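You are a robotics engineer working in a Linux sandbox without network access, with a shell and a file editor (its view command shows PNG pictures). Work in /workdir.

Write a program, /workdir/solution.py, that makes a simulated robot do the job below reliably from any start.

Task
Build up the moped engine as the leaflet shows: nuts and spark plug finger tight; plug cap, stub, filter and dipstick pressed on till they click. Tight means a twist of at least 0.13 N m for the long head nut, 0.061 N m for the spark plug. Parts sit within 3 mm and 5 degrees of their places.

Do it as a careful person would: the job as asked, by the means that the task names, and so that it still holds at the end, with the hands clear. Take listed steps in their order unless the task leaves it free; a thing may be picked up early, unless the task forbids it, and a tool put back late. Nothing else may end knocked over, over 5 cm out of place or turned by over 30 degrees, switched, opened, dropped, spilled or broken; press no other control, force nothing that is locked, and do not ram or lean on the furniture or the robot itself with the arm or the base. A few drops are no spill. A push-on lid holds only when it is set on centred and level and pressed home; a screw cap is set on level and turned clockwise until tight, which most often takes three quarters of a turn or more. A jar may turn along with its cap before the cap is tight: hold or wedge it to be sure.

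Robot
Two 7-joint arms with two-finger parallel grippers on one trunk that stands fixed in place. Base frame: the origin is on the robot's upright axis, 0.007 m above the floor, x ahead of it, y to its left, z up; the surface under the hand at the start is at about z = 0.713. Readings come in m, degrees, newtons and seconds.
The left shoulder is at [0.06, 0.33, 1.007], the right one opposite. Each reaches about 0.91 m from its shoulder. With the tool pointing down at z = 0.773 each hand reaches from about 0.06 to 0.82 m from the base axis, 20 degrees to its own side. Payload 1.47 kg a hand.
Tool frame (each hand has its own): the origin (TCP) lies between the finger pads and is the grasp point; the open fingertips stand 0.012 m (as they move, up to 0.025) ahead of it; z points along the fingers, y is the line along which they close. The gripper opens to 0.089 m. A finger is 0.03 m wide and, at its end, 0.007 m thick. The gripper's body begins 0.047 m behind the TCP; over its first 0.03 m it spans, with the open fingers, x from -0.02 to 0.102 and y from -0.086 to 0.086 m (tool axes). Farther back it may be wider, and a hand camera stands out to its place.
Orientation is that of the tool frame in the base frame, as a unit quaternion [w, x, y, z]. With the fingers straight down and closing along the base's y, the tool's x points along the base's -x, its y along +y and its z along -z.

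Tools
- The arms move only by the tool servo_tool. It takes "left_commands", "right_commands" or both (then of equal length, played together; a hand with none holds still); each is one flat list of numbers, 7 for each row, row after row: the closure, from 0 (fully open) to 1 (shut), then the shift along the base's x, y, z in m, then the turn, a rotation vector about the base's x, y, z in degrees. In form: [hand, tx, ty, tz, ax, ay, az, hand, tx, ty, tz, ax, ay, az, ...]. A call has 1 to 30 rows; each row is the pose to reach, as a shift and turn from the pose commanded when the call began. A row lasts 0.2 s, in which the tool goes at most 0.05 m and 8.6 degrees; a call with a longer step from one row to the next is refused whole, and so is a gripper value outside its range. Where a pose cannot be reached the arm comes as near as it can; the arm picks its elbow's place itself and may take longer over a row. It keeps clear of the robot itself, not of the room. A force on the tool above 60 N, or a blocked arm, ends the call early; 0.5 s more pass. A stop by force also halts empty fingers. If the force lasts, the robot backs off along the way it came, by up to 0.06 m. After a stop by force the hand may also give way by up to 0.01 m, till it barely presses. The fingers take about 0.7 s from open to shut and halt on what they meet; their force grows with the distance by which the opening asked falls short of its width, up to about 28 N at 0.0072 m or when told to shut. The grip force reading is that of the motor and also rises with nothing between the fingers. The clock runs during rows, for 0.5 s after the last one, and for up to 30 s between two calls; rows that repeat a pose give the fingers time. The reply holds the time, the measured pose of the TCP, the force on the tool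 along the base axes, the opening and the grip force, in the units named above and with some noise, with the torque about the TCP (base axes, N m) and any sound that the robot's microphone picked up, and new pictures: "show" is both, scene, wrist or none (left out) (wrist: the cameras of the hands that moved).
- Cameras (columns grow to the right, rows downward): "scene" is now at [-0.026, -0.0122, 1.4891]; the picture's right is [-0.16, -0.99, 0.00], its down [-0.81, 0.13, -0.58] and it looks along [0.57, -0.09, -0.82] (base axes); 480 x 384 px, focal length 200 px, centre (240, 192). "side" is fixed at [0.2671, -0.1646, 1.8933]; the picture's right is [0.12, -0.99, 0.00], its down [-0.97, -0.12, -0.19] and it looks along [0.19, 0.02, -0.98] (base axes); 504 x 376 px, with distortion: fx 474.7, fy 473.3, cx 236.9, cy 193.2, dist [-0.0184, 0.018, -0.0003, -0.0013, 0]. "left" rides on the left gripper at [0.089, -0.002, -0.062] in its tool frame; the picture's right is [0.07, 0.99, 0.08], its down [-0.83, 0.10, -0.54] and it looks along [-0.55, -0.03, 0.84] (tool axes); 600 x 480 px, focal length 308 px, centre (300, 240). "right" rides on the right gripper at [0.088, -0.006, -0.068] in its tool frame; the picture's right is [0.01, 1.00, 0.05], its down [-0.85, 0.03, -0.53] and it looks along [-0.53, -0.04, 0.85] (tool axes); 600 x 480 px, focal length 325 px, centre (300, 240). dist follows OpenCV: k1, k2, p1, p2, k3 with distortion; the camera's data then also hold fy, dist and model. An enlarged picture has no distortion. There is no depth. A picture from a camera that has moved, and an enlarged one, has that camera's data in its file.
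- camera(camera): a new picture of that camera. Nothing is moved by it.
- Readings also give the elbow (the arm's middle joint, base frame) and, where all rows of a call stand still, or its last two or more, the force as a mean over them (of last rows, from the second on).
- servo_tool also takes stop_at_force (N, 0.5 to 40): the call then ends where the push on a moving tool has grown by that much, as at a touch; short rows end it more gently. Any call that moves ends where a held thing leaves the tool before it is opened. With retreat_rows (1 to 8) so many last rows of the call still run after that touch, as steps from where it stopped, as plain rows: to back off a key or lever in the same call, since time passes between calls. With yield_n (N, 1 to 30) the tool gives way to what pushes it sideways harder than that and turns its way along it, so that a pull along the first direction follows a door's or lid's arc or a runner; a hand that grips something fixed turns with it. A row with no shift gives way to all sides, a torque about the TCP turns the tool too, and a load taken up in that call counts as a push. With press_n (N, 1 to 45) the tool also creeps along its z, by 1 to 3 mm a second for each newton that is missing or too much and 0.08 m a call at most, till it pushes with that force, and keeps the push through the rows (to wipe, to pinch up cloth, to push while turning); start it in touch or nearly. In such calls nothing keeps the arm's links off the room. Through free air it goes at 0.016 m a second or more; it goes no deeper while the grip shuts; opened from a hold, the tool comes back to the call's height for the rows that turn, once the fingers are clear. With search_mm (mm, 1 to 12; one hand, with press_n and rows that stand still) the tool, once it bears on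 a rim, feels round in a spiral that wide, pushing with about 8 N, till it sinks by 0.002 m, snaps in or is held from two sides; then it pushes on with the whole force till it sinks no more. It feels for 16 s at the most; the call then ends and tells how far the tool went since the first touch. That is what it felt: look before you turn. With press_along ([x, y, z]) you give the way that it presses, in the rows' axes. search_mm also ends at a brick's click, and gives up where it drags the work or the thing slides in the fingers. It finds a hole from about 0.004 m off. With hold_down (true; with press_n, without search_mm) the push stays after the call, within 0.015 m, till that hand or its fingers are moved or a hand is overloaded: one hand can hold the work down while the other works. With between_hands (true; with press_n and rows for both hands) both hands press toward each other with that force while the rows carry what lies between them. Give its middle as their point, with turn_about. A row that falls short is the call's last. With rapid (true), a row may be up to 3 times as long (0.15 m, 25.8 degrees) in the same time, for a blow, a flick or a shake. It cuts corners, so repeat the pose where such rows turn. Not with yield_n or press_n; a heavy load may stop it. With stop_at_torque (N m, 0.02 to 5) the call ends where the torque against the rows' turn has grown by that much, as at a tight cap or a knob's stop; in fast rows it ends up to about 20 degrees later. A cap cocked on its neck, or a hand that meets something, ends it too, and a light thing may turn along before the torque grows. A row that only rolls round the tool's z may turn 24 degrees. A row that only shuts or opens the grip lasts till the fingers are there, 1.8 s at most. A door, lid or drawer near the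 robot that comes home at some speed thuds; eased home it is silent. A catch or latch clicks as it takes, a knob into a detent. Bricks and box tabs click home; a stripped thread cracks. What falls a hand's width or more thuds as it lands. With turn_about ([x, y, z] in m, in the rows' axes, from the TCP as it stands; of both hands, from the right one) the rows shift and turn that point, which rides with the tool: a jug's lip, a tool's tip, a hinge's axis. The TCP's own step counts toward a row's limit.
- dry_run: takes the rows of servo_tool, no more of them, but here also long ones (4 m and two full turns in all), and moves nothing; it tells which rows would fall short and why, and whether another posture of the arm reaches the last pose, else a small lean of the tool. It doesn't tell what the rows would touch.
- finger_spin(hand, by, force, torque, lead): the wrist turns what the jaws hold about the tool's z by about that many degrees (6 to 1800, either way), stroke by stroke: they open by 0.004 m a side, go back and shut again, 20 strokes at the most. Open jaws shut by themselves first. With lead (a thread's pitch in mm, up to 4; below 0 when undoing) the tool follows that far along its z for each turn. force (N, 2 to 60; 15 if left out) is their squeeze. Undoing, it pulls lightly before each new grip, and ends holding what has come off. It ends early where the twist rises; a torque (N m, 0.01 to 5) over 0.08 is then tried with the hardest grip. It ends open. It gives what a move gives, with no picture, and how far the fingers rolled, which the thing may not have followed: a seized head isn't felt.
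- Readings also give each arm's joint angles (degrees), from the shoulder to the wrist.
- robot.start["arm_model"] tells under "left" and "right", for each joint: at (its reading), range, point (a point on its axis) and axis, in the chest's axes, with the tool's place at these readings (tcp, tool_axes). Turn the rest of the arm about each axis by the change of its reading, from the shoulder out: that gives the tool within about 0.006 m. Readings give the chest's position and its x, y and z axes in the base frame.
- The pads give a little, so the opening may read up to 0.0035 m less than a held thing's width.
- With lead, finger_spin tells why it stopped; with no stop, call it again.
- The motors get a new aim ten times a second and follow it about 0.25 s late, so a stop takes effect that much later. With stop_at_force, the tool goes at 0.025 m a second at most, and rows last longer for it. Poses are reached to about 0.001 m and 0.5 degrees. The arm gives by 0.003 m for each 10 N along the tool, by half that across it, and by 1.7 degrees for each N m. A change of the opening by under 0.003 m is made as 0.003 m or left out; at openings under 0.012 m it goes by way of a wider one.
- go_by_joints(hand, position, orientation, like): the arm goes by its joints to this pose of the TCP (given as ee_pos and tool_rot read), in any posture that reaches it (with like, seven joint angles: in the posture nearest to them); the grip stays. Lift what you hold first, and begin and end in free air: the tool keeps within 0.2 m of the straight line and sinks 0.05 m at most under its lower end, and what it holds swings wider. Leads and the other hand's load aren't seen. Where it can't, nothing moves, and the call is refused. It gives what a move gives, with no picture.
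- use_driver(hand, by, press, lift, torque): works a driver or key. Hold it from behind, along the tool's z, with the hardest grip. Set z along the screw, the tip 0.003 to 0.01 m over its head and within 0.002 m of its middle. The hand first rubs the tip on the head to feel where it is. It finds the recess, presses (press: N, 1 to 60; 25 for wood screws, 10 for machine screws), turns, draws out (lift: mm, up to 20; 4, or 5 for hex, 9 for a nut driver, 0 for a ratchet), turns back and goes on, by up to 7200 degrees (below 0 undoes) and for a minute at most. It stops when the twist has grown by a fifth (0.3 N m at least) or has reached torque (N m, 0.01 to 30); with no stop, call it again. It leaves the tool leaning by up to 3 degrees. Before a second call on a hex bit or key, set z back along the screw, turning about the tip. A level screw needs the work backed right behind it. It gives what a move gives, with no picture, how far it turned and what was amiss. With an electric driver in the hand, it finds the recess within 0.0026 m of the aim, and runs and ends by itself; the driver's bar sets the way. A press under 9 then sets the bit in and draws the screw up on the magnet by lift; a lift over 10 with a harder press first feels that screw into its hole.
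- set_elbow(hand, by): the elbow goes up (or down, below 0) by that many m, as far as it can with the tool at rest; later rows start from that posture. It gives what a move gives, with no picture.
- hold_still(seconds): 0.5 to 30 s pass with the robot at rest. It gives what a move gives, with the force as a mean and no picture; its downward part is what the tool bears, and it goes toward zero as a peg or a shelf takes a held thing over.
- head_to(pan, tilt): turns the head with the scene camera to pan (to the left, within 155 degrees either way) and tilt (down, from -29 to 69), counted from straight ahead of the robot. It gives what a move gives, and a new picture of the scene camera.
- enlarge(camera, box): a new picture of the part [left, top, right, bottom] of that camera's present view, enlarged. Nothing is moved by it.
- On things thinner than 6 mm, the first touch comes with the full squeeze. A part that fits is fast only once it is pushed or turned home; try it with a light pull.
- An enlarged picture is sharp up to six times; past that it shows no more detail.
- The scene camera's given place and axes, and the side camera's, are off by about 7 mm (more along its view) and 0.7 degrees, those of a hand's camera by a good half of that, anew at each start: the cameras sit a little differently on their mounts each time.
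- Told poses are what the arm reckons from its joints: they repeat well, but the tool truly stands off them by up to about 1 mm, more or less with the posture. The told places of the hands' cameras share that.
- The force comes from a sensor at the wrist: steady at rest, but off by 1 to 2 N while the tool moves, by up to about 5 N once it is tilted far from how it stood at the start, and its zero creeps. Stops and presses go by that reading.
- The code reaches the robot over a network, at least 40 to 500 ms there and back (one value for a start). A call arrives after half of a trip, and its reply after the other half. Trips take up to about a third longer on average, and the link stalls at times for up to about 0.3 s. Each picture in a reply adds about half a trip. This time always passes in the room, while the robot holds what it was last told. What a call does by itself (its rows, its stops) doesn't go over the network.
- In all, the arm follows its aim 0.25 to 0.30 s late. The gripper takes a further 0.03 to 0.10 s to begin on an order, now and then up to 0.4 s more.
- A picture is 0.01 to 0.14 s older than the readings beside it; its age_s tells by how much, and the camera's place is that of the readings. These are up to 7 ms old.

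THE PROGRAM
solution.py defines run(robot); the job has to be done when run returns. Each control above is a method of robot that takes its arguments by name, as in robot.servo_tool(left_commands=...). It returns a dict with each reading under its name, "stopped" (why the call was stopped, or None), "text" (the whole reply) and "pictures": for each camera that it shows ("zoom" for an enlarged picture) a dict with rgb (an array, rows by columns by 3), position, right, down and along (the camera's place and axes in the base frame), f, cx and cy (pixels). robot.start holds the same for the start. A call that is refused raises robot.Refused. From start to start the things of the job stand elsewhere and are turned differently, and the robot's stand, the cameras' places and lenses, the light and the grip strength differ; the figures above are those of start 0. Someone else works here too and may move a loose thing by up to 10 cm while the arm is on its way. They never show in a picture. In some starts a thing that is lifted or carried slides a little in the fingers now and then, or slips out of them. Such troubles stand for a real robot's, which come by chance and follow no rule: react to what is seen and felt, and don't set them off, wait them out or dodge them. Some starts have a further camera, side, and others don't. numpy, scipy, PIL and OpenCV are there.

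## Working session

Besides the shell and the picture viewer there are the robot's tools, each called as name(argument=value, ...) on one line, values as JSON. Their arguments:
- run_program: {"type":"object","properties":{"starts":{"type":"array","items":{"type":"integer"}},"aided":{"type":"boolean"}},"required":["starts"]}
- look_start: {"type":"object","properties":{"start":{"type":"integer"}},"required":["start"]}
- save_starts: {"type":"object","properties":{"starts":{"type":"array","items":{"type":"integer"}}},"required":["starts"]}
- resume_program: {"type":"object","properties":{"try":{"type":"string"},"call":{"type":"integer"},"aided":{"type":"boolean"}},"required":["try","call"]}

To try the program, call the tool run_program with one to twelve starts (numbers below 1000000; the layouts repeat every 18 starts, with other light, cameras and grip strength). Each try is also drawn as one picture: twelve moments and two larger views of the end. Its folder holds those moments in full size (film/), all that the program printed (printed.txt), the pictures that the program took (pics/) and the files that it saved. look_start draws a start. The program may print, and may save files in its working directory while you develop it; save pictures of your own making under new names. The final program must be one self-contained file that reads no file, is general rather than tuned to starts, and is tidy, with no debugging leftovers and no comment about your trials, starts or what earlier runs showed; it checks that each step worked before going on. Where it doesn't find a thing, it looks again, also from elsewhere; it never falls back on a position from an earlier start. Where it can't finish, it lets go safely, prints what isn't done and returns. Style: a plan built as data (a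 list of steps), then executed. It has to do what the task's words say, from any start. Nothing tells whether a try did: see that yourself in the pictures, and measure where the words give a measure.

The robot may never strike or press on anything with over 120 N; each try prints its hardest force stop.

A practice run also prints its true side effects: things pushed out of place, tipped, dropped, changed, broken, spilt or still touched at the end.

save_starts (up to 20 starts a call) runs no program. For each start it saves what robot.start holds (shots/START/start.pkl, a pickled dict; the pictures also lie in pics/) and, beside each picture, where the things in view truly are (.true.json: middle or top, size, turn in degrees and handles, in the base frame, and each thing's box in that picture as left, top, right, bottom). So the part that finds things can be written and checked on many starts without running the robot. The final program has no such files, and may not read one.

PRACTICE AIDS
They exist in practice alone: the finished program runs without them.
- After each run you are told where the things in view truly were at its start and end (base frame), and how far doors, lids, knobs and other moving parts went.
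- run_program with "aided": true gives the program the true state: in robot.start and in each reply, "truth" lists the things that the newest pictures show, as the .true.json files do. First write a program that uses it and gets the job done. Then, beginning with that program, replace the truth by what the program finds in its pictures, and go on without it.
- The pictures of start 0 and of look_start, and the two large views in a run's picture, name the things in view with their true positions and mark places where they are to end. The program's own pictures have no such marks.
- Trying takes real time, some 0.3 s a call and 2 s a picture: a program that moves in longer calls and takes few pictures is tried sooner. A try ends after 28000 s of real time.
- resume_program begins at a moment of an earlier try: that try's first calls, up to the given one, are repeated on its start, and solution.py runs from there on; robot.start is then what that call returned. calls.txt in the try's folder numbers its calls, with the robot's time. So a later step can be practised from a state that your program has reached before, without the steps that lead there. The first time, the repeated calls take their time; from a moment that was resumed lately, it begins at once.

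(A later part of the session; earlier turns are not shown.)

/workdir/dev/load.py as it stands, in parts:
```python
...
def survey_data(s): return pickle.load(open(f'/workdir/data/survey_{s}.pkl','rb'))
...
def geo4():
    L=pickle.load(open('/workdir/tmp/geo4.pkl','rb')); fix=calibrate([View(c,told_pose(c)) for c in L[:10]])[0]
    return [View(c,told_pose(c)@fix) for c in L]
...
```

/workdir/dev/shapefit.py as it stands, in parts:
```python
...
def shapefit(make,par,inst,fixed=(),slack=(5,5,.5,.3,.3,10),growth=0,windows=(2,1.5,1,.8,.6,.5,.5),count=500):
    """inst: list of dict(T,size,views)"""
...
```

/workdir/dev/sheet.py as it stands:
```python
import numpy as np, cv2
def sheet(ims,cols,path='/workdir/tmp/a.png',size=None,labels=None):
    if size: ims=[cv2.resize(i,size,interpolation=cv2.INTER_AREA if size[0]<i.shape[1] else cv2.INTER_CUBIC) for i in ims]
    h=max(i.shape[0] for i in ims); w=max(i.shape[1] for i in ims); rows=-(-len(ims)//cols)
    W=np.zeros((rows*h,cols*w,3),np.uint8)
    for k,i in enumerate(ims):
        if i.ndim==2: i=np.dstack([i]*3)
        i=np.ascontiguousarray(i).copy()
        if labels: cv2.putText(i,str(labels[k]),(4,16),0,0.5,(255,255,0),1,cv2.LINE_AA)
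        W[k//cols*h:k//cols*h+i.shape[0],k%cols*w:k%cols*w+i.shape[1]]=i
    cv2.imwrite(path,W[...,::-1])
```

```bash
cd /workdir && cat src/10_geometry.py src/20_shapes.py src/30_views.py
```

```text
import itertools
from collections import namedtuple
from functools import cached_property

import cv2
import numpy as np
from numpy.linalg import inv, norm
from scipy import ndimage
from scipy.optimize import least_squares
from scipy.spatial.transform import Rotation

MM = 0.001
X, Y, Z = np.eye(3)


class Trouble(Exception):
    """An action did not work out; the step that it belongs to may be tried again."""


# ---------------------------------------------------------------- poses (4 x 4 matrices)

def unit(v):
    v = np.asarray(v, float)
    return v / np.maximum(norm(v, axis=-1, keepdims=True), 1e-12)


def pose(axes=np.eye(3), origin=(0, 0, 0)):
    T = np.eye(4)
    T[:3, :3], T[:3, 3] = axes, origin
    return T


def shift(*by):
    return pose(origin=np.ravel(by))


def turn(axis, degrees):
    return pose(Rotation.from_rotvec(unit(axis) * degrees, degrees=True).as_matrix())


def about(point, T):
    """The motion T, taken about a point instead of the origin."""
    return shift(point) @ T @ shift(-np.asarray(point))


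def apply(T, points):
    return np.asarray(points) @ T[:3, :3].T + T[:3, 3]


def turn_between(A, B):
    """Rotation vector (degrees, base axes) that takes pose A's axes to pose B's."""
    return Rotation.from_matrix(B[..., :3, :3] @ np.swapaxes(A[..., :3, :3], -1, -2)).as_rotvec(degrees=True)


def angle(a, b):
    return np.degrees(np.arccos(np.clip(np.sum(unit(a) * unit(b), axis=-1), -1, 1)))


def heading(v):
    return np.degrees(np.arctan2(v[1], v[0]))


DOWN = turn(Y, 180)


# ---------------------------------------------------------------- shapes

def disc(radius, z, sides=32, at=(0, 0)):
    a = (np.arange(sides) + 0.5) * 2 * np.pi / sides
    return np.c_[at[0] + radius * np.cos(a), at[1] + radius * np.sin(a), np.full(sides, z)]


def slab(length, width, z, corner=0, at=(0, 0)):
    """Outline of a rectangle with rounded corners."""
    ring = disc(1, z, 20 if corner else 4)
    ring[:, :2] = at + corner * ring[:, :2] + np.sign(ring[:, :2]) * (length / 2 - corner, width / 2 - corner)
    return ring


def lathe(*profile, sides=32, at=(0, 0)):
    """A solid is a stack of convex outlines; this one is turned from (radius, height) pairs."""
    return np.array([disc(r, z, sides, at) for r, z in profile])


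def block(length, width, low, high, corner=0, at=(0, 0)):
    return np.array([slab(length, width, z, corner, at) for z in (low, high)])


class Shape:
    """Solids whose edges show, bulk that only hides and blocks, and flat marks such as the mouths of holes."""

    def __init__(self, solids=(), bulk=(), marks=(), size=1.0):
        solids, bulk, marks = ([size * s for s in group] for group in (solids, bulk, marks))
        edges = [e for s in solids for e in self.solid_edges(s)] + [self.mark_edges(m) for m in marks]
        edges = np.concatenate([np.stack(e, -2).reshape(-1, 4, 3) for e in edges] + [np.zeros((0, 4, 3))])
        self.tail, self.head, self.one_side, self.other_side = edges.transpose(1, 0, 2)
        bend = angle(self.one_side, self.other_side)
        self.is_mark = np.arange(len(edges)) >= len(edges) - sum(map(len, marks))
        self.is_crease = (bend > 38) | self.is_mark
        self.pieces = [s[i:i + 2] for s in solids + bulk for i in range(len(s) - 1)
                       if norm(s[i].mean(0) - s[i + 1].mean(0)) > 1e-5]
        self.corners = np.concatenate([p.reshape(-1, 3) for p in self.pieces])
        self.middle = (self.corners.min(0) + self.corners.max(0)) / 2
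        self.radius = norm(self.corners - self.middle, axis=1).max()

    @staticmethod
    def faces(solid):
        """Outward normals of the bottom, of each band of sides, and of the top."""
        ahead = np.roll(solid, -1, 1) - solid
        up = np.broadcast_to(unit(np.cross(solid[0], ahead[0]).sum(0)), solid[:1].shape)
        return np.concatenate([-up, unit(np.cross(ahead[:-1], np.diff(solid, axis=0))), up])

    def solid_edges(self, solid):
        faces = self.faces(solid)
        return [(solid, np.roll(solid, -1, 1), faces[:-1], faces[1:]),
                (solid[:-1], solid[1:], np.roll(faces[1:-1], 1, 1), faces[1:-1])]

    def mark_edges(self, ring):
        up = self.faces(ring[None])[-1]
        return ring, np.roll(ring, -1, 0), up, up

    @cached_property
    def planes(self):
        normals, offsets = [], []
        for piece in self.pieces:
            bottom, sides, top = self.faces(piece)
            normals.append(np.r_[bottom[:1], sides, top[:1]])
            offsets.append(np.sum(normals[-1] * np.r_[piece[0, :1], piece[0], piece[1, :1]], 1))
        return np.concatenate(normals), np.concatenate(offsets), np.cumsum([0] + [len(n) for n in normals[:-1]])

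    def hides(self, points, eye, margin=-0.12 * MM):
        """Which of the points lie in or behind the shape, grown by the margin, as seen from the eye."""
        normals, offsets, firsts = self.planes
        outside = points @ normals.T - offsets - margin
        rate = (eye - points) @ normals.T
        crossing = -outside / np.where(abs(rate) < 1e-12, 1e-12, rate)
        enters = np.maximum.reduceat(np.where(rate < 0, crossing, 0), firsts, axis=1)
        leaves = np.minimum.reduceat(np.where(rate >= 0, crossing, 1), firsts, axis=1)
        return (np.maximum(enters, 0) < leaves).any(1)

    def contour(self, eye, count):
        """Evenly spread points on the edges that show from the eye: the points and their edges' directions."""
        sight = eye - self.tail
        one, other = np.sum(self.one_side * sight, 1) > 0, np.sum(self.other_side * sight, 1) > 0
        span = self.head - self.tail
        length = norm(np.cross(span, unit(sight)), axis=1) * ((one != other) | (one & self.is_crease))
        length *= 1 + self.is_mark
        ends = np.cumsum(length + 1e-15)
        along = (np.arange(count) + 0.5) / count * ends[-1]
        edge = np.searchsorted(ends, along)
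        points = self.head[edge] - span[edge] * ((ends[edge] - along) / (length[edge] + 1e-15))[:, None]
        seen = ~self.hides(points, eye)
        return points[seen], unit(span[edge[seen]])


# ---------------------------------------------------------------- pictures

def told_pose(picture):
    axes = np.array([picture["right"], picture["down"], picture["along"]]).T
    return pose(Rotation.from_matrix(axes).as_matrix(), picture["position"])


def sample(image, pixels):
    """Image values at (column, row) positions, whatever the layout of these."""
    flat = np.nan_to_num(pixels.reshape(-1, 2) - 0.5).clip(-9, 9999).astype(np.float32)
    padded = np.pad(flat, ((0, 1024 - len(flat) % 1024), (0, 0))).reshape(-1, 1024, 2)
    values = cv2.remap(image, padded, None, cv2.INTER_LINEAR, borderMode=cv2.BORDER_REPLICATE)
    return values.reshape(-1, *image.shape[2:])[:len(flat)].reshape(pixels.shape[:-1] + image.shape[2:])


class View:
    """A picture, its camera's pose, and the things (shape, pose) that ride in front of that camera."""

    def __init__(self, picture, camera, screens=()):
        self.rgb, self.f, self.centre = picture["rgb"], picture["f"], np.array([picture["cx"], picture["cy"]])
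        self.size = np.array(self.rgb.shape[1::-1])
        self.camera, self.screens = camera, list(screens)

    @property
    def eye(self):
        return self.camera[:3, 3]

    def project(self, points):
        local = (points - self.eye) @ self.camera[:3, :3]
        return self.centre + self.f * local[..., :2] / np.maximum(local[..., 2:], 1e-3)

    def rays(self, pixels):
        return unit(np.c_[(pixels - self.centre) / self.f, np.ones(len(pixels))]) @ self.camera[:3, :3].T

    def pixel_size(self, point):
        return max((point - self.eye) @ self.camera[:3, 2], 1e-3) / self.f

    def sees(self, points, screens=()):
        pixels = self.project(points)
        seen = ((pixels > 2) & (pixels < self.size - 2)).all(1)
        for group, margin in ((self.screens, 0.6 * MM), (screens, -0.4 * MM)):
            for shape, T in group:
                back = inv(T)
                seen[seen] = ~shape.hides(apply(back, points[seen]), apply(back, self.eye), margin)
        return seen

    @cached_property
    def smooth(self):
        return cv2.GaussianBlur(self.rgb.astype(np.float32), (0, 0), 0.8)

    @cached_property
    def grain(self):
        return max(1.0, 2 * np.median(norm(np.diff(self.smooth[::4], axis=1), axis=2)))

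    @cached_property
    def tones(self):
        """Lightness and two colour differences, scaled so that an edge counts alike in light and shade."""
        red, green, blue = np.log(self.smooth + 40).transpose(2, 0, 1)
        return np.dstack([(red + green + blue) / 3, 1.3 * (red - green), (red + green) / 2 - blue])

    @cached_property
    def edges(self):
        """Edge direction as a doubled angle, of length 1 on a clear edge and near 0 on plain ground."""
        du, dv = (cv2.Scharr(self.tones, cv2.CV_32F, *order) / 32 for order in ((1, 0), (0, 1)))
        power = (du * du + dv * dv).sum(2)
        grain = max(9 * np.median(power), 0.008 ** 2)
        return np.dstack([(du * du - dv * dv).sum(2), 2 * (du * dv).sum(2)]) / (power + grain)[..., None]


def track_features(views):
    """Spots that several views show: for each sighting its spot, its view and its ray in the camera."""
    sift = cv2.SIFT_create(1500, contrastThreshold=0.008, enable_precise_upscale=True)
    pixels, looks = [], []
    for view in views:
        keys, look = sift.detectAndCompute(cv2.cvtColor(view.rgb, cv2.COLOR_RGB2GRAY), None)
        at = np.array([k.pt for k in keys]) + 0.5
        clear = view.sees(view.eye + view.rays(at))
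        pixels.append(at[clear])
        looks.append(np.sqrt(look[clear] / look[clear].sum(1, keepdims=True)))
    links = []
    for i, j in itertools.combinations(range(len(views)), 2):
        pairs = cv2.BFMatcher().knnMatch(looks[i], looks[j], k=2)
        a, b, doubt = np.array([(m.queryIdx, m.trainIdx, m.distance / (n.distance + 1e-9)) for m, n in pairs]).T
        a, b = a.astype(int), b.astype(int)
        ray_a, ray_b, base = views[i].rays(pixels[i][a]), views[j].rays(pixels[j][b]), views[j].eye - views[i].eye
        across = np.cross(ray_a, ray_b)
        depths = [np.sum(np.cross(base, r) * across, 1) / (np.sum(across ** 2, 1) + 1e-9) for r in (ray_b, ray_a)]
        good = (doubt < 0.82) & (abs(unit(across) @ base) < 0.03) & (np.min(depths, 0) > 0.15)
        links += [(d, (i, m), (j, n)) for d, m, n in zip(doubt[good], a[good], b[good])]
    group = {}
    for _, a, b in sorted(links):
        one, other = group.get(a, (a,)), group.get(b, (b,))
        if not {v for v, _ in one} & {v for v, _ in other}:
            group.update(dict.fromkeys(one + other, one + other))
    rows = np.array([(spot, v, *(pixels[v][k] - views[v].centre) / views[v].f, 1)
                     for spot, sightings in enumerate(sorted(set(group.values()))) for v, k in sightings])
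    return rows[:, 0].astype(int), rows[:, 1].astype(int), unit(rows[:, 2:])


def calibrate(views):
    """The correction to a hand camera's pose under which its views agree, and the spots that they show."""
    spot, index, ray = track_features(views)
    cameras = np.array([v.camera for v in views])
    spread = np.array([4 * MM, 4 * MM, 15 * MM, 0.01, 0.01, 0.01])

    def correction(x):
        return pose(Rotation.from_rotvec(x[3:]).as_matrix(), x[:3])

    def meet(x, use):
        at = (cameras @ correction(x))[index]
        sight = np.einsum("nij,nj->ni", at[:, :3, :3], ray)
        across = (np.eye(3) - sight[:, :, None] * sight[:, None]) * (use + 1e-6)[:, None, None]
        firsts = np.flatnonzero(np.diff(spot, prepend=-1))
        spots = np.linalg.solve(np.add.reduceat(across, firsts) + 1e-15 * np.eye(3),
                                np.add.reduceat(across @ at[:, :3, 3:], firsts))[..., 0]
        return (unit(spots[spot] - at[:, :3, 3]) - sight) * views[0].f, spots

    def cost(x, use, soft):
        miss = meet(x, use)[0][use]
        return np.r_[(miss / np.sqrt(1 + np.sum(miss ** 2, 1, keepdims=True) / soft ** 2)).ravel(), 0.3 * x / spread]

    x = np.zeros(6)
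    for soft in (8, 3, 1.2, 0.7):
        use = np.ones(len(spot), bool)
        for _ in range(4):
            miss = norm(meet(x, use)[0], axis=1) * use
            use &= (miss < 2 * soft) | (miss < ndimage.maximum(miss, spot, spot))
            use &= np.bincount(spot, use)[spot] > 1
        x = least_squares(cost, x, x_scale=spread, args=(use, soft), max_nfev=30).x
    miss, spots = meet(x, use)
    sound = np.bincount(spot, use & (norm(miss, axis=1) < 0.7)) > 1
    if sound.sum() < 60:
        raise Trouble("the hand camera's pictures do not agree")
    return correction(x), spots[sound]
```

```bash
cd /workdir && cat src/35_fitting.py dev/load.py dev/shapefit.py
```

```text
# ---------------------------------------------------------------- fitting shapes to pictures

Fit = namedtuple("Fit", "pose score growth")


def outline(shape, T, view, count, screens=()):
    """Points of a shape's edges that a view shows: in the base frame, in pixels, and the edges' normals there."""
    points, directions = shape.contour(apply(inv(T), view.eye), count)
    points, directions = apply(T, points), directions @ T[:3, :3].T
    seen = view.sees(points, screens)
    points, pixels = points[seen], view.project(points[seen])
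    along = unit(view.project(points + 0.1 * MM * directions[seen]) - pixels)
    return points, pixels, along[:, ::-1] * (1, -1)


def nearest_edges(view, pixels, normals, reach):
    """How far along each normal the picture has an edge (pixels), and how clear that edge is (0 to 1)."""
    step = max(0.6, reach / 12)
    offsets = np.arange(-np.ceil(reach / step) - 2, np.ceil(reach / step) + 3) * step
    across = pixels[:, None] + offsets[:, None] * normals[:, None]
    aside = np.linspace(-3, 3, 5)[:, None, None, None] * (normals[:, None, ::-1] * (1, -1))
    profile = sample(view.smooth, across + aside).mean(0)
    slope = norm(profile[:, 2:] - profile[:, :-2], axis=2) / (2 * step)
    before, here, after = slope[:, :-2], slope[:, 1:-1], slope[:, 2:]
    clarity = here ** 2 / (here ** 2 + view.grain ** 2)
    merit = clarity * here ** 0.4 * np.exp(-1.5 * (offsets[2:-2] / reach) ** 2) * ((here >= before) & (here > after))
    best = np.arange(len(pixels)), merit.argmax(1)
    vertex = (after - before)[best] / np.maximum(2 * (2 * here - before - after)[best], 1e-9)
    return offsets[2:-2][best[1]] + step * vertex.clip(-1, 1), clarity[best] * (merit[best] > 0)


def agreement(field, pixels, normals):
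    """For each point, how well the picture's edges run the way that the normals ask (-1 to 1)."""
    doubled = np.stack([normals[..., 0] ** 2 - normals[..., 1] ** 2, 2 * normals[..., 0] * normals[..., 1]], -1)
    return np.sum(sample(field, pixels) * doubled, -1)


def likeness(shape, T, views, screens=()):
    """The share of a shape's edges that the views bear out; little counts if most of it is hidden."""
    values = np.concatenate([agreement(v.edges, *outline(shape, T, v, 300, screens)[1:]) for v in views])
    return values.sum() / max(len(values), 50 * len(views))


def refine(shape, T, views, slack, reach=2.5 * MM, screens=(), axes=np.eye(3), growth=0.0, count=300):
    """Moves a shape onto the pictures' edges. Slack is how far it may shift (mm) and turn (degrees) by the axes."""
    spread = np.r_[np.multiply(slack[:3], MM), np.radians(slack[3:]), growth]
    moved, size = np.zeros(7), 1.0
    for window in np.r_[reach, np.geomspace(reach, 0.45 * MM, 6), 0.45 * MM]:
        centre, rows, misses = apply(T, shape.middle), [np.eye(7)], [-moved]
        for view in views:
            points, pixels, normals = outline(shape, T, view, count, screens)
            if len(points) < 3:
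                continue
            span = max(window / view.pixel_size(centre), 1.8)
            miss, clarity = nearest_edges(view, pixels, normals, span)
            motions = [*axes.T[:, None], *np.cross(axes.T[:, None], points - centre), points - centre]
            rates = np.array([np.sum((view.project(points + 1e-5 * m) - pixels) * normals, 1) / 1e-5 for m in motions])
            noise = np.hypot(0.8, 0.25 * MM / view.pixel_size(centre))
            weight = np.sqrt(clarity / (1 + (3 * miss / span) ** 2)) / noise
            rows.append(rates.T * spread * weight[:, None])
            misses.append(miss * weight)
        step = np.linalg.lstsq(np.concatenate(rows), np.concatenate(misses), rcond=None)[0]
        moved += step
        step = step * spread
        size *= 1 + step[6]
        change = pose(Rotation.from_rotvec(axes @ step[3:6]).as_matrix() * (1 + step[6]), axes @ step[:3])
        T = about(centre, change) @ T
    return Fit(pose(T[:3, :3] / size, T[:3, 3]), likeness(shape, T, views, screens), size)


def search(shape, poses, offsets, views, blur, screens=(), keep=3, count=90):
    """Tries each pose at each offset; returns the likeliest few as (score, pose)."""
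    scores = np.zeros((len(poses), len(offsets)))
    counted = np.zeros(len(poses))
    for view in views:
        field = cv2.GaussianBlur(view.edges, (0, 0), max(0.5, blur / view.pixel_size(poses[0][:3, 3])))
        for k, T in enumerate(poses):
            points, _, normals = outline(shape, T, view, count, screens)
            scores[k] += agreement(field, view.project(points + offsets[:, None]), normals).sum(1)
            counted[k] += len(points)
    scores /= np.maximum(counted, 0.2 * count * len(views))[:, None]
    return [(scores[k].max(), shift(offsets[scores[k].argmax()]) @ poses[k]) for k in np.argsort(-scores.max(1))[:keep]]


def grid(reach, step, axes=(X, Y)):
    line = np.arange(-round(reach / step), round(reach / step) + 1) * step
    return np.array(list(itertools.product(line, repeat=len(axes)))) @ np.array(axes)


import glob,sys,pickle,time,os
sys.path.insert(0,'/workdir/dev')
from sheet import sheet
for f in sorted(glob.glob('/workdir/src/*.py')): exec(compile(open(f).read(),f,'exec'))
np.set_printoptions(suppress=True,linewidth=170,precision=4)
def survey_data(s): return pickle.load(open(f'/workdir/data/survey_{s}.pkl','rb'))
CAL=pickle.load(open('/workdir/data/cal.pkl','rb')) if os.path.exists('/workdir/data/cal.pkl') else {}
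def mkview(s,c):
    v=View(c,told_pose(c)@CAL[s,c['cam']]['fix']); v.tool=told_pose(c)@inv(CAL[s,c['cam']]['mount']); v.c=c; return v
def draw(view,items,n=500,screens=(),up=1,gain=1):
    im=np.clip(view.rgb*float(gain),0,255).astype('u1')
    if up>1: im=cv2.resize(im,None,fx=up,fy=up,interpolation=cv2.INTER_CUBIC)
    for k,(shape,T) in enumerate(items):
        for u,v in outline(shape,T,view,n,screens)[1]*up: im[int(v),int(u)]=[(0,255,0),(255,255,0),(0,255,255),(255,0,255)][k%4]
    return im
def plane_view(view,origin,ax,ay,half,res=0.1,gridmm=5):
    """picture resampled on a plane, mm grid"""
    a=np.arange(-half[0],half[0],res); b=np.arange(half[1],-half[1],-res)
    P=np.asarray(origin)+MM*(a[None,:,None]*ax+b[:,None,None]*ay); im=sample(view.rgb,view.project(P)).copy()
    for t in np.arange(-300,300,gridmm):
        i=int(round((t+half[0])/res)); j=int(round((half[1]-t)/res)); col=(255,255,0) if t==0 else (0,255,255) if t%(2*gridmm)==0 else (0,160,0)
        if 0<=i<im.shape[1]: im[::5,i]=col
        if 0<=j<im.shape[0]: im[j,::5]=col
    return im
def geo4():
    L=pickle.load(open('/workdir/tmp/geo4.pkl','rb')); fix=calibrate([View(c,told_pose(c)) for c in L[:10]])[0]
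    return [View(c,told_pose(c)@fix) for c in L]
def tri(*obs):
    A=0;b=0
    for v,uv in obs:
        d=v.rays(np.array([uv],float))[0]; M=np.eye(3)-np.outer(d,d); A=A+M; b=b+M@v.eye
    P=np.linalg.solve(A,b); return P
def onz(v,uv,z):
    d=v.rays(np.array([uv],float))[0]; return v.eye+d*(z-v.eye[2])/d[2]
exec(open('/workdir/dev/load.py').read())
def samples(sh,eye,count):
    sight=eye-sh.tail; one,other=np.sum(sh.one_side*sight,1)>0,np.sum(sh.other_side*sight,1)>0
    span=sh.head-sh.tail; length=norm(np.cross(span,unit(sight)),axis=1)*((one!=other)|(one&sh.is_crease))*(1+sh.is_mark)
    ends=np.cumsum(length+1e-15); along=(np.arange(count)+.5)/count*ends[-1]; e=np.searchsorted(ends,along); fr=(ends[e]-along)/(length[e]+1e-15)
    P=sh.head[e]-span[e]*fr[:,None]; ok=~sh.hides(P,eye); return e[ok],fr[ok]
def at(sh,e,fr): return sh.head[e]-(sh.head-sh.tail)[e]*fr[:,None]
def shapefit(make,par,inst,fixed=(),slack=(5,5,.5,.3,.3,10),growth=0,windows=(2,1.5,1,.8,.6,.5,.5),count=500):
    """inst: list of dict(T,size,views)"""
    keys=[k for k in par if k not in fixed]; nk=len(keys); spread=np.r_[np.multiply(slack[:3],MM),np.radians(slack[3:]),growth]
    for I in inst: I['moved']=np.zeros(7)
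    for w in windows:
        H=np.eye(nk)*0.3; g=np.zeros(nk); keep=[]
        for I in inst:
            sh=make(size=I['size']*MM,**par,**I.get('kw',{})); alt=[make(size=I['size']*MM,**{**par,k:par[k]+0.01},**I.get('kw',{})) for k in keys]; T=I['T']; c=apply(T,sh.middle)
            A=[np.c_[np.zeros((7,nk)),np.eye(7)]]; b=[-I['moved']]
            for v in I['views']:
                e,fr=samples(sh,apply(inv(T),v.eye),count); ok=v.sees(apply(T,at(sh,e,fr)),I.get('screens',())); e,fr=e[ok],fr[ok]
                if len(e)<5: continue
                P=apply(T,at(sh,e,fr)); px=v.project(P); n=unit(v.project(apply(T,at(sh,e,fr+0.01)))-px)[:,::-1]*(1,-1)
                span=max(w*MM/v.pixel_size(c),1.8); miss,cl=nearest_edges(v,px,n,span)
                Js=[np.sum((v.project(apply(T,at(a,e,fr)))-px)*n,1)/0.01 for a in alt]
                Jp=[np.sum((v.project(P+1e-5*m)-px)*n,1)/1e-5*s for m,s in zip([*np.eye(3)[:,None],*np.cross(np.eye(3)[:,None],P-c),P-T[:3,3]],spread)]
                wt=np.sqrt(cl/(1+(3*miss/span)**2))/np.hypot(.8,.25*MM/v.pixel_size(c)); A.append(np.array(Js+Jp).T*wt[:,None]); b.append(miss*wt)
            A=np.concatenate(A); b=np.concatenate(b); N=A.T@A; r=A.T@b; Ni=inv(N[nk:,nk:]); B=N[:nk,nk:]
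            H+=N[:nk,:nk]-B@Ni@B.T; g+=r[:nk]-B@Ni@r[nk:]; keep.append((Ni,B,r,c))
        d=np.linalg.solve(H,g)
        for k,x in zip(keys,d): par[k]+=x
        for I,(Ni,B,r,c) in zip(inst,keep):
            st=Ni@(r[nk:]-B.T@d); I['moved']+=st; st=st*spread; I['size']*=1+st[6]; I['T']=about(c,pose(Rotation.from_rotvec(st[3:6]).as_matrix(),st[:3]))@I['T']
    print({k:round(float(v),2) for k,v in par.items()})
    return par
def corners(x,y): return list(itertools.product((-x,x),(-y,y)))
def m_engine(size,sx=24,sy=22,top=207,sr=2.9,tr=3,tc=1,th=192,pr=17,pz=141,pc=1,dz=96.5,dl=68,dw=62,cz=89.5,cw=64,ce=158,ix=86,ir=12,ox=140,orr=5,p0=-60,p1=174,pw=140,pt=5.5,sc=12,scr=5,scz=6.5,fr=38,fz=50,fy=58,fc=5):
    S=[block(p1-p0,pw,0,pt,at=((p0+p1)/2,0)),lathe((pr,dz),(pr,pz-2*pc),(pr-pc,pz)),block(dl,dw,cz-5,dz)]
    S+=[lathe((sr,dz),(sr,th),(tr,th),(tr,top-tc*1.5),(tr-tc,top),sides=16,at=a) for a in corners(sx,sy)]
    S+=[block(ce-34,cw,cz-1,cz,at=((ce+34)/2,0))]
    B=[block(200,63,10,cz-1,at=(57,0)),apply(shift(0,0,fz)@turn(X,90),lathe((fr,-52),(fr,fy-fc),(fr-fc,fy)))]
    M=[disc(ir,cz,at=(ix,0)),disc(orr,cz,at=(ox,0))]+[disc(scr,scz,16,(x,y)) for x in(p0+sc,p1-sc) for y in(pw/2-sc,sc-pw/2)]
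    return Shape(S,B,M,size)
def m_gasket(size,l=68,w=58,c=5,t=1.5,sx=24,sy=22,hr=4,br=19.5):
    return Shape([block(l,w,0,t,c)],[],[disc(br,t,48)]+[disc(hr,t,at=a) for a in corners(sx,sy)],size)
def m_barrel(size,l=64,w=58,c=5,h=66,sx=24,sy=22,hr=4,br=18.5,fl=96,fw=60,fc=12,fz=62):
    return Shape([block(l,w,fz,h,c),block(fl,fw,fz-2,fz,fc)],[block(80,59,0,fz-2,12)],[disc(br,h,48)]+[disc(hr,h,at=a) for a in corners(sx,sy)],size)
def m_head(size,l=64,w=58,c=5,h=18,sx=24,sy=22,hr=4,br=6.5,fl=95,fw=60,fc=12,f0=3,f1=5,x1=35,x2=40,x3=45,w1=56,w2=50,w3=44,z1=32,z2=32,z3=32,ft=2):
    return Shape([block(l,w,h-2,h,c),block(fl,fw,f0,f1,fc)]+[block(ft,ww,8,zz,at=(s*xx,0)) for s in(-1,1) for xx,ww,zz in((x1,w1,z1),(x2,w2,z2),(x3,w3,z3))],[block(62,56,0,h-2,5)],[disc(br,h)]+[disc(hr,h,at=a) for a in corners(sx,sy)],size)
def m_washer(size,r=7.75,h=4,hr=4): return Shape([lathe((r,0),(r,h))],[],[disc(hr,h)],size)
def m_nut(size,r=7.5,h=22.7,dr=6.3,dh=24.3,tr=4.7,t=26.5,hr=3.3): return Shape([lathe((r,0),(r,h),sides=6),lathe((dr,h),(dr,dh),(tr,t))],[],[disc(hr,0)[::-1]],size)
def m_plug(size,br=5.6,tr=6.6,th=13,cr=9.3,ch=16,xr=11,xh=24,ir=6.1,ih=58.5,er=2.8,t=66): return Shape([lathe((br,0),(tr,1.2),(tr,th)),lathe((cr,th),(cr,ch)),lathe((xr,ch),(xr,xh),sides=6),lathe((ir,xh),(ir,ih)),lathe((er,ih),(er,t))],[],[],size)
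def m_cap(size,r=10.25,h=30,nr=7.5,nh=34,n2=42.5,tr=6.5,t=44,hr=7): return Shape([lathe((r,0),(r,h),(nr,nh),(nr,n2),(tr,t))],[],[disc(hr,0)[::-1]],size)
def m_dip(size,r0=2.4,r=3.4,h=21,r2=4.6,h2=23.5,kh=30,kr=10.6,k2=47,tr=9,t=49): return Shape([lathe((r0,0),(r,2),(r,h),(r2,h2),(r2,kh)),lathe((kr,kh),(kr,k2),(tr,t))],[],[],size)
def m_stub(size,r0=11.5,h0=9,r=18,h=19,r2=9.5,h2=27,r3=8.5,t=29,hr=6.5): return Shape([lathe((r0,0),(r0,h0)),lathe((r,h0),(r,h)),lathe((r2,h),(r2,h2),(r3,t))],[],[disc(hr,t)],size)
def m_filter(size,r0=14,h0=14,r=22,h=43,r2=21,t=46): return Shape([lathe((r0,0),(r0,h0)),lathe((r,h0),(r,h),(r2,t))],[],[],size)
import inspect
def defaults(f): return {k:float(p.default) for k,p in inspect.signature(f).parameters.items() if k not in('size','gap')}
def tipz(gap): return 0.012+np.sqrt(0.055**2-(0.035465-(0.0887-gap)/2)**2)-0.042039
def m_fingers(size,gap,w=30,t=7,tip=0,l=36,c=3,g=0,t2=13,l2=16):
    z=tipz(gap)*1000+tip; S=[];B=[]
    for s in(0,180):
        T=turn(Z,s)@shift(0,gap*500+g,z)@turn(X,-90)
        S.append(apply(T,block(w,l+10,0,t,c,at=(0,l/2+5)))); B.append(apply(T,block(30,50,t,t2,at=(0,l2+25))));B.append(apply(T,block(40,50,1,45,at=(0,l+25))))
    return Shape(S,B,[],size)
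```

```bash
cd /workdir && cat dev/x_survey.py dev/truth.py
```

```text
import pickle, time
class Chain:
    def __init__(self, start, name):
        model, chest = start["arm_model"][name], np.array(start["chest position"])
        self.at = np.array(model["at"])
        self.low, self.high = np.array(model["range"]).T
        self.points, self.axes = np.array(model["point"]) + chest, unit(model["axis"])
        self.tool = pose(Rotation.from_matrix(np.array(model["tool_axes"]).T).as_matrix(), model["tcp"] + chest)
        self.shoulder = self.points[0]
    def forward(self, joints):
        R, t = np.tile(np.eye(3), (len(joints), 1, 1)), np.zeros((len(joints), 3))
        points, axes = [], []
        for p, a, by in zip(self.points, self.axes, np.radians(joints - self.at).T[:, :, None, None]):
            points.append(R @ p + t); axes.append(R @ a)
            K = np.cross(np.eye(3), a)
            R = R @ (np.eye(3) + np.sin(by) * K + (1 - np.cos(by)) * K @ K)
            t = points[-1] - R @ p
        T = np.tile(np.eye(4), (len(joints), 1, 1)); T[:, :3, :3], T[:, :3, 3] = R, t
        return T @ self.tool, np.stack(points, 1), np.stack(axes, 1)
    def solve(self, targets, joints, mobility=(1,1,0,1,1,1,1), rounds=40):
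        joints = np.array(joints, float)
        for _ in range(rounds):
            T, points, axes = self.forward(joints)
            error = np.c_[targets[:, :3, 3] - T[:, :3, 3], 0.25 * np.radians(turn_between(T, targets))]
            J = np.concatenate([np.cross(axes, T[:, None, :3, 3] - points), 0.25 * axes], 2) * np.array(mobility)[:, None]
            step = np.degrees(J @ np.linalg.solve(J.transpose(0, 2, 1) @ J + 1e-4 * np.eye(6), error[..., None]))[..., 0]
            joints += step / np.maximum(1, abs(step[:, :6]).max(1, keepdims=True) / 20)
            joints[:, 6] = (joints[:, 6] + 180) % 360 - 180
            joints[:, :6] = np.clip(joints, self.low + 4, self.high - 4)[:, :6]
        return joints, norm(error, axis=1)
def cam_pose(c): return pose(Rotation.from_matrix(np.array([c['right'],c['down'],c['along']]).T).as_matrix(),c['position'])
def tool_pose(r,n):
    w,x,y,z=r[n+'_tool_rot']; return pose(Rotation.from_quat([x,y,z,w]).as_matrix(),r[n+'_ee_pos'])
def run(robot):
    t0=time.time(); LOG=[]; ALL={}; N={}
    K={n:Chain(robot.start,n) for n in('left','right')}
    def jump(n,T):
        k=K[n]; az=heading(T[:3,3]-0.25*T[:3,2]-k.shoulder)*k.axes[0][2]
        seeds=np.array([[az-j,10,j,100,0,70,0] for j in (0,20,-20,40,-40)])
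        q,e=k.solve(np.tile(T,(5,1,1)),seeds); P=k.forward(q)[1]
        cost=e*1e4+abs(q[:,2])/100+np.maximum(0,P[:,3,1]-0.33)*30; i=cost.argmin()
        x,y,z,w=Rotation.from_matrix(T[:3,:3]).as_quat()
        try: r=robot.go_by_joints(hand=n,position=T[:3,3].tolist(),orientation=[float(v) for v in(w,x,y,z)],like=q[i].tolist())
        except robot.Refused as ex: print('REF',n,T[:3,3],e[i],ex); return
        if r['stopped']: print('STOP',r['stopped'])
        if abs(q[i]-r[n+'_joint angles']).max()>8: print(n,np.round(q[i]),r[n+'_joint angles'])
        return r
    def keep(r,c,cam,tag):
        d=dict(c,cam=cam,tag=tag)
        if r: d.update(T=tool_pose(r,cam),j=r[cam+'_joint angles'],gap=r[cam+'_finger_gap'])
        LOG.append(d)
    park=lambda s: shift(0.24,0.32*s,1.15)@turn(Z,180)@DOWN
    jump('right',park(-1)); jump('left',park(1))
    r=robot.head_to(pan=0,tilt=52); keep(None,r['pictures']['scene'],'scene','wide'); c=r['pictures']['scene']; truth=r.get('truth')
    def box(c,P,h):
        q=apply(inv(cam_pose(c)),P); u,v=c['cx']+c['f']*q[0]/q[2],c['cy']+c['f']*q[1]/q[2]; h*=c['f']/q[2]
        return [float(x) for x in(u-1.25*h,v-h,u+1.25*h,v+h)]
    keep(None,robot.enlarge(camera='scene',box=box(c,[0.82,0,0.85],0.27))['pictures']['zoom'],'scene','leaflet')
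    for y in(0.27,-0.3): keep(None,robot.enlarge(camera='scene',box=box(c,[0.48,y,0.72],0.3))['pictures']['zoom'],'scene','table')
    for n,s in(('right',-1),('left',1)):
        far=0.42 if s<0 else 0.28
        for (x,y,z,yaw,tilt) in [(0.36,far,1.05,180,35),(0.6,far,1.05,180,35),(0.66,0.12,1.08,180,38),(0.38,0.1,1.05,180,28),(0.5,0.2,1.05,100,10),(0.45,0.24,1.08,20,5),(0.5,0.22,1.05,260,0),(0.58,0.03,1.08,230,20)]:
            r=jump(n,shift(x,y*s,z)@turn(Z,yaw*s)@turn(Y,tilt)@DOWN)
            if r:
                rr=robot.camera(camera=n); c=rr['pictures'][n]; keep(r,c,n,'survey')
                for t in rr['truth']:
                    key=(t['name'],round(t['centre'][0],2),round(t['centre'][1],2)); ALL[key]=t
                    b=box(c,t['centre'],max(0.04,0.65*max(t['size']))); u,v=(b[0]+b[2])/2,(b[1]+b[3])/2
                    if min(b)>0 and b[2]<600 and (v<240 or abs(u-300)<70 and b[3]<450) and N.get(key,0)<3 and norm(c['position']-t['centre'])<0.5:
                        N[key]=N.get(key,0)+1; keep(r,robot.enlarge(camera=n,box=b)['pictures']['zoom'],n,t['name']); LOG[-1]['thing']=t
                if yaw==20:
                    for g in (0.3,0.6,0.85,1,0):
                        r=robot.servo_tool(**{n+'_commands':[g,0,0,0,0,0,0]*2}); keep(r,robot.camera(camera=n)['pictures'][n],n,'fingers'); LOG[-1]['g']=g
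                if yaw in(100,20): keep(None,robot.enlarge(camera='scene',box=box(LOG[0],np.array([x,y*s,z+0.07]),0.15))['pictures']['zoom'],'scene','gripper'); LOG[-1]['T']=tool_pose(r,n)
        jump(n,park(s))
    pickle.dump(dict(start=robot.start,log=LOG,truth=list(ALL.values())),open('log.pkl','wb')); print(time.time()-t0)
import json,glob,pickle,numpy as np
def truth(s):
    out={}
    for f in glob.glob(f'/workdir/shots/{s}/pics/*.true.json'):
        for t in json.load(open(f))['things']:
            out[(t['name'],tuple(t.get('centre',t.get('top',[]))))]=t
    return [out[k] for k in sorted(out)]
if __name__=='__main__':
    import collections
    by=collections.defaultdict(list)
    for s in range(18):
        for t in truth(s): by[t['name']].append((s,t))
    for n,l in by.items():
        print(n,len(l))
        if n in('thick washer','long head nut'):
            print('  ',collections.Counter((tuple(t['size']),t['tilt']) for s,t in l))
            c=np.array([t['centre'] for s,t in l]); print(c.min(0),c.max(0))
            continue
        print('  ',collections.Counter((tuple(t['size']),t['tilt']) for s,t in l))
        print('  ',' '.join(f"{s}:({t['centre'][0]:.2f},{t['centre'][1]:.2f},{t['yaw']:.0f})" for s,t in l))
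    for s in range(18):
        d=pickle.load(open(f'/workdir/shots/{s}/start.pkl','rb'))
        print(s,d['left_ee_pos'],d['left_joint angles'],d['right_ee_pos'],d['right_joint angles'],[t['foot_top_z'][0] for t in truth(s) if t['name']=='cylinder head'],[d['pictures'][c]['f'] for c in('scene','left','right')])
```

View /workdir/start0/pics/000_side.png

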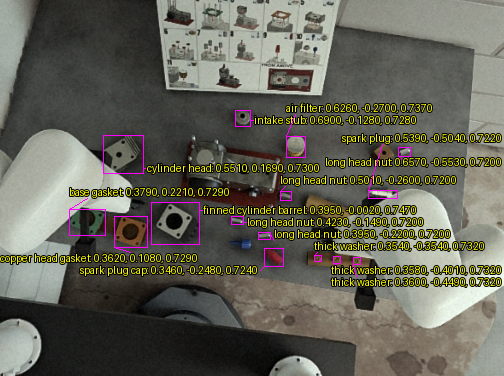

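```bash
cd /workdir && cat dev/sheet.py && cat > /tmp/a.py <<'E'
exec(open('/workdir/dev/load.py').read())
d=survey_data(27)
print([(c['cam'],c['tag']) for c in d['log']])
for t in d['truth']: print(t)
L=[c for c in d['log'] if c['tag'] in('wide','leaflet','table')]
sheet([c['rgb'] for c in L],2,size=(720,576))
E
python /tmp/a.py
```

```text
import numpy as np, cv2
def sheet(ims,cols,path='/workdir/tmp/a.png',size=None,labels=None):
    if size: ims=[cv2.resize(i,size,interpolation=cv2.INTER_AREA if size[0]<i.shape[1] else cv2.INTER_CUBIC) for i in ims]
    h=max(i.shape[0] for i in ims); w=max(i.shape[1] for i in ims); rows=-(-len(ims)//cols)
    W=np.zeros((rows*h,cols*w,3),np.uint8)
    for k,i in enumerate(ims):
        if i.ndim==2: i=np.dstack([i]*3)
        i=np.ascontiguousarray(i).copy()
        if labels: cv2.putText(i,str(labels[k]),(4,16),0,0.5,(255,255,0),1,cv2.LINE_AA)
        W[k//cols*h:k//cols*h+i.shape[0],k%cols*w:k%cols*w+i.shape[1]]=i
    cv2.imwrite(path,W[...,::-1])
[('scene', 'wide'), ('scene', 'leaflet'), ('scene', 'table'), ('scene', 'table'), ('right', 'survey'), ('right', 'base gasket'), ('right', 'copper head gasket'), ('right', 'long head nut'), ('right', 'long head nut'), ('right', 'survey'), ('right', 'base gasket'), ('right', 'long head nut'), ('right', 'long head nut'), ('right', 'long head nut'), ('right', 'long head nut'), ('right', 'spark plug cap'), ('right', 'air filter'), ('right', 'survey'), ('right', 'long head nut'), ('right', 'survey'), ('right', 'base gasket'), ('right', 'finned cylinder barrel'), ('right', 'copper head gasket'), ('right', 'spark plug'), ('right', 'intake stub'), ('right', 'survey'), ('right', 'copper head gasket'), ('right', 'long head nut'), ('right', 'spark plug'), ('right', 'air filter'), ('scene', 'gripper'),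 ('right', 'survey'), ('right', 'long head nut'), ('right', 'spark plug'), ('right', 'intake stub'), ('right', 'air filter'), ('right', 'fingers'), ('right', 'fingers'), ('right', 'fingers'), ('right', 'fingers'), ('right', 'fingers'), ('scene', 'gripper'), ('right', 'survey'), ('right', 'finned cylinder barrel'), ('right', 'intake stub'), ('right', 'survey'), ('right', 'finned cylinder barrel'), ('left', 'survey'), ('left', 'thick washer'), ('left', 'thick washer'), ('left', 'thick washer'), ('left', 'thick washer'), ('left', 'survey'), ('left', 'cylinder head'), ('left', 'thick washer'), ('left', 'thick washer'), ('left', 'thick washer'), ('left', 'survey'), ('left', 'survey'), ('left', 'thick washer'), ('left', 'thick washer'), ('left', 'thick washer'), ('left', 'survey'), ('scene', 'gripper'), ('left', 'survey'), ('left', 'thick washer'), ('left', 'fingers'), ('left', 'fingers'), ('left', 'fingers'), ('left', 'fingers'), ('left', 'fingers'), ('scene', 'gripper'), ('left', 'survey'), ('left', 'survey')]
{'name': 'base gasket', 'centre': [0.493, -0.323, 0.743], 'size': [0.068, 0.058, 0.001], 'yaw': 100.0, 'tilt': 0, 'foot_top_z': [0.742, 0.743]}
{'name': 'finned cylinder barrel', 'centre': [0.472, 0.03, 0.758], 'size': [0.096, 0.06, 0.066], 'yaw': -175.0, 'tilt': 0, 'foot_top_z': [0.725, 0.791]}
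{'name': 'copper head gasket', 'centre': [0.467, -0.219, 0.743], 'size': [0.064, 0.058, 0.001], 'yaw': -80.0, 'tilt': 0, 'foot_top_z': [0.742, 0.743]}
{'name': 'cylinder head', 'centre': [0.723, 0.374, 0.741], 'size': [0.095, 0.06, 0.032], 'yaw': -146.0, 'tilt': 0, 'foot_top_z': [0.725, 0.757]}
{'name': 'thick washer', 'centre': [0.587, 0.368, 0.743], 'size': [0.016, 0.016, 0.004], 'yaw': 53.0, 'tilt': 0, 'foot_top_z': [0.741, 0.745]}
{'name': 'thick washer', 'centre': [0.565, 0.326, 0.743], 'size': [0.016, 0.016, 0.004], 'yaw': 40.0, 'tilt': 0, 'foot_top_z': [0.741, 0.745]}
{'name': 'thick washer', 'centre': [0.542, 0.285, 0.743], 'size': [0.016, 0.016, 0.004], 'yaw': 63.0, 'tilt': 0, 'foot_top_z': [0.741, 0.745]}
{'name': 'thick washer', 'centre': [0.522, 0.245, 0.743], 'size': [0.016, 0.016, 0.004], 'yaw': -114.0, 'tilt': 0, 'foot_top_z': [0.741, 0.745]}
{'name': 'long head nut', 'centre': [0.76, -0.297, 0.732], 'size': [0.013, 0.015, 0.026], 'yaw': -63.0, 'tilt': 90, 'foot_top_z': [0.725, 0.738]}
{'name': 'long head nut', 'centre': [0.571, -0.408, 0.732], 'size': [0.013, 0.015, 0.026], 'yaw': 64.0, 'tilt': 90, 'foot_top_z': [0.725, 0.738]}
{'name': 'long head nut', 'centre': [0.433, -0.454, 0.732], 'size': [0.013, 0.015, 0.026], 'yaw': 154.0, 'tilt': 90, 'foot_top_z': [0.725, 0.738]}
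{'name': 'long head nut', 'centre': [0.73, -0.485, 0.732], 'size': [0.013, 0.015, 0.026], 'yaw': 46.0, 'tilt': 90, 'foot_top_z': [0.725, 0.738]}
{'name': 'spark plug', 'centre': [0.441, -0.128, 0.734], 'size': [0.022, 0.019, 0.066], 'yaw': -9.0, 'tilt': 95, 'foot_top_z': [0.721, 0.746]}
{'name': 'spark plug cap', 'centre': [0.724, -0.363, 0.735], 'size': [0.02, 0.02, 0.044], 'yaw': 16.0, 'tilt': 90, 'foot_top_z': [0.725, 0.746]}
{'name': 'intake stub', 'centre': [0.451, -0.05, 0.74], 'size': [0.036, 0.036, 0.029], 'yaw': -164.0, 'tilt': 0, 'foot_top_z': [0.725, 0.754]}
{'name': 'air filter', 'centre': [0.655, -0.264, 0.748], 'size': [0.044, 0.044, 0.046], 'yaw': 157.0, 'tilt': 0, 'foot_top_z': [0.725, 0.771]}
```

View /workdir/tmp/a.png

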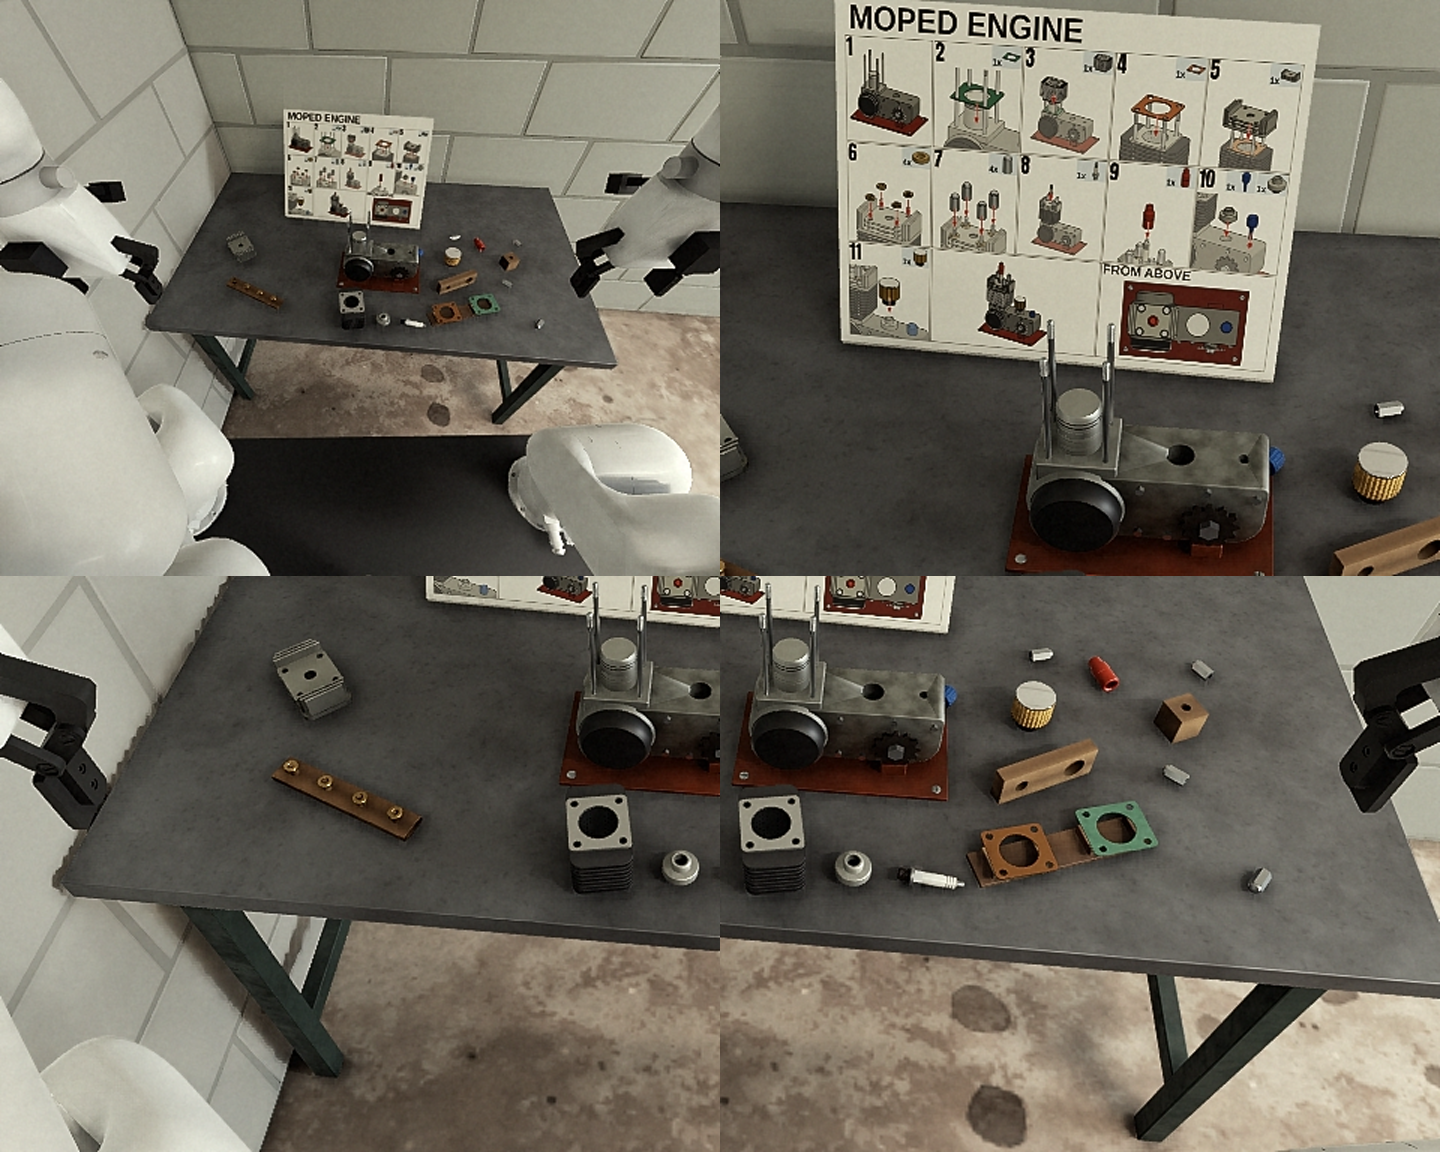

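```bash
cd /workdir && cat > /tmp/a.py <<'E'
exec(open('/workdir/dev/shapefit.py').read())
V=geo4()
sheet([v.rgb for v in V[10:14]],2)
E
python /tmp/a.py
```

```text
(no output)
```

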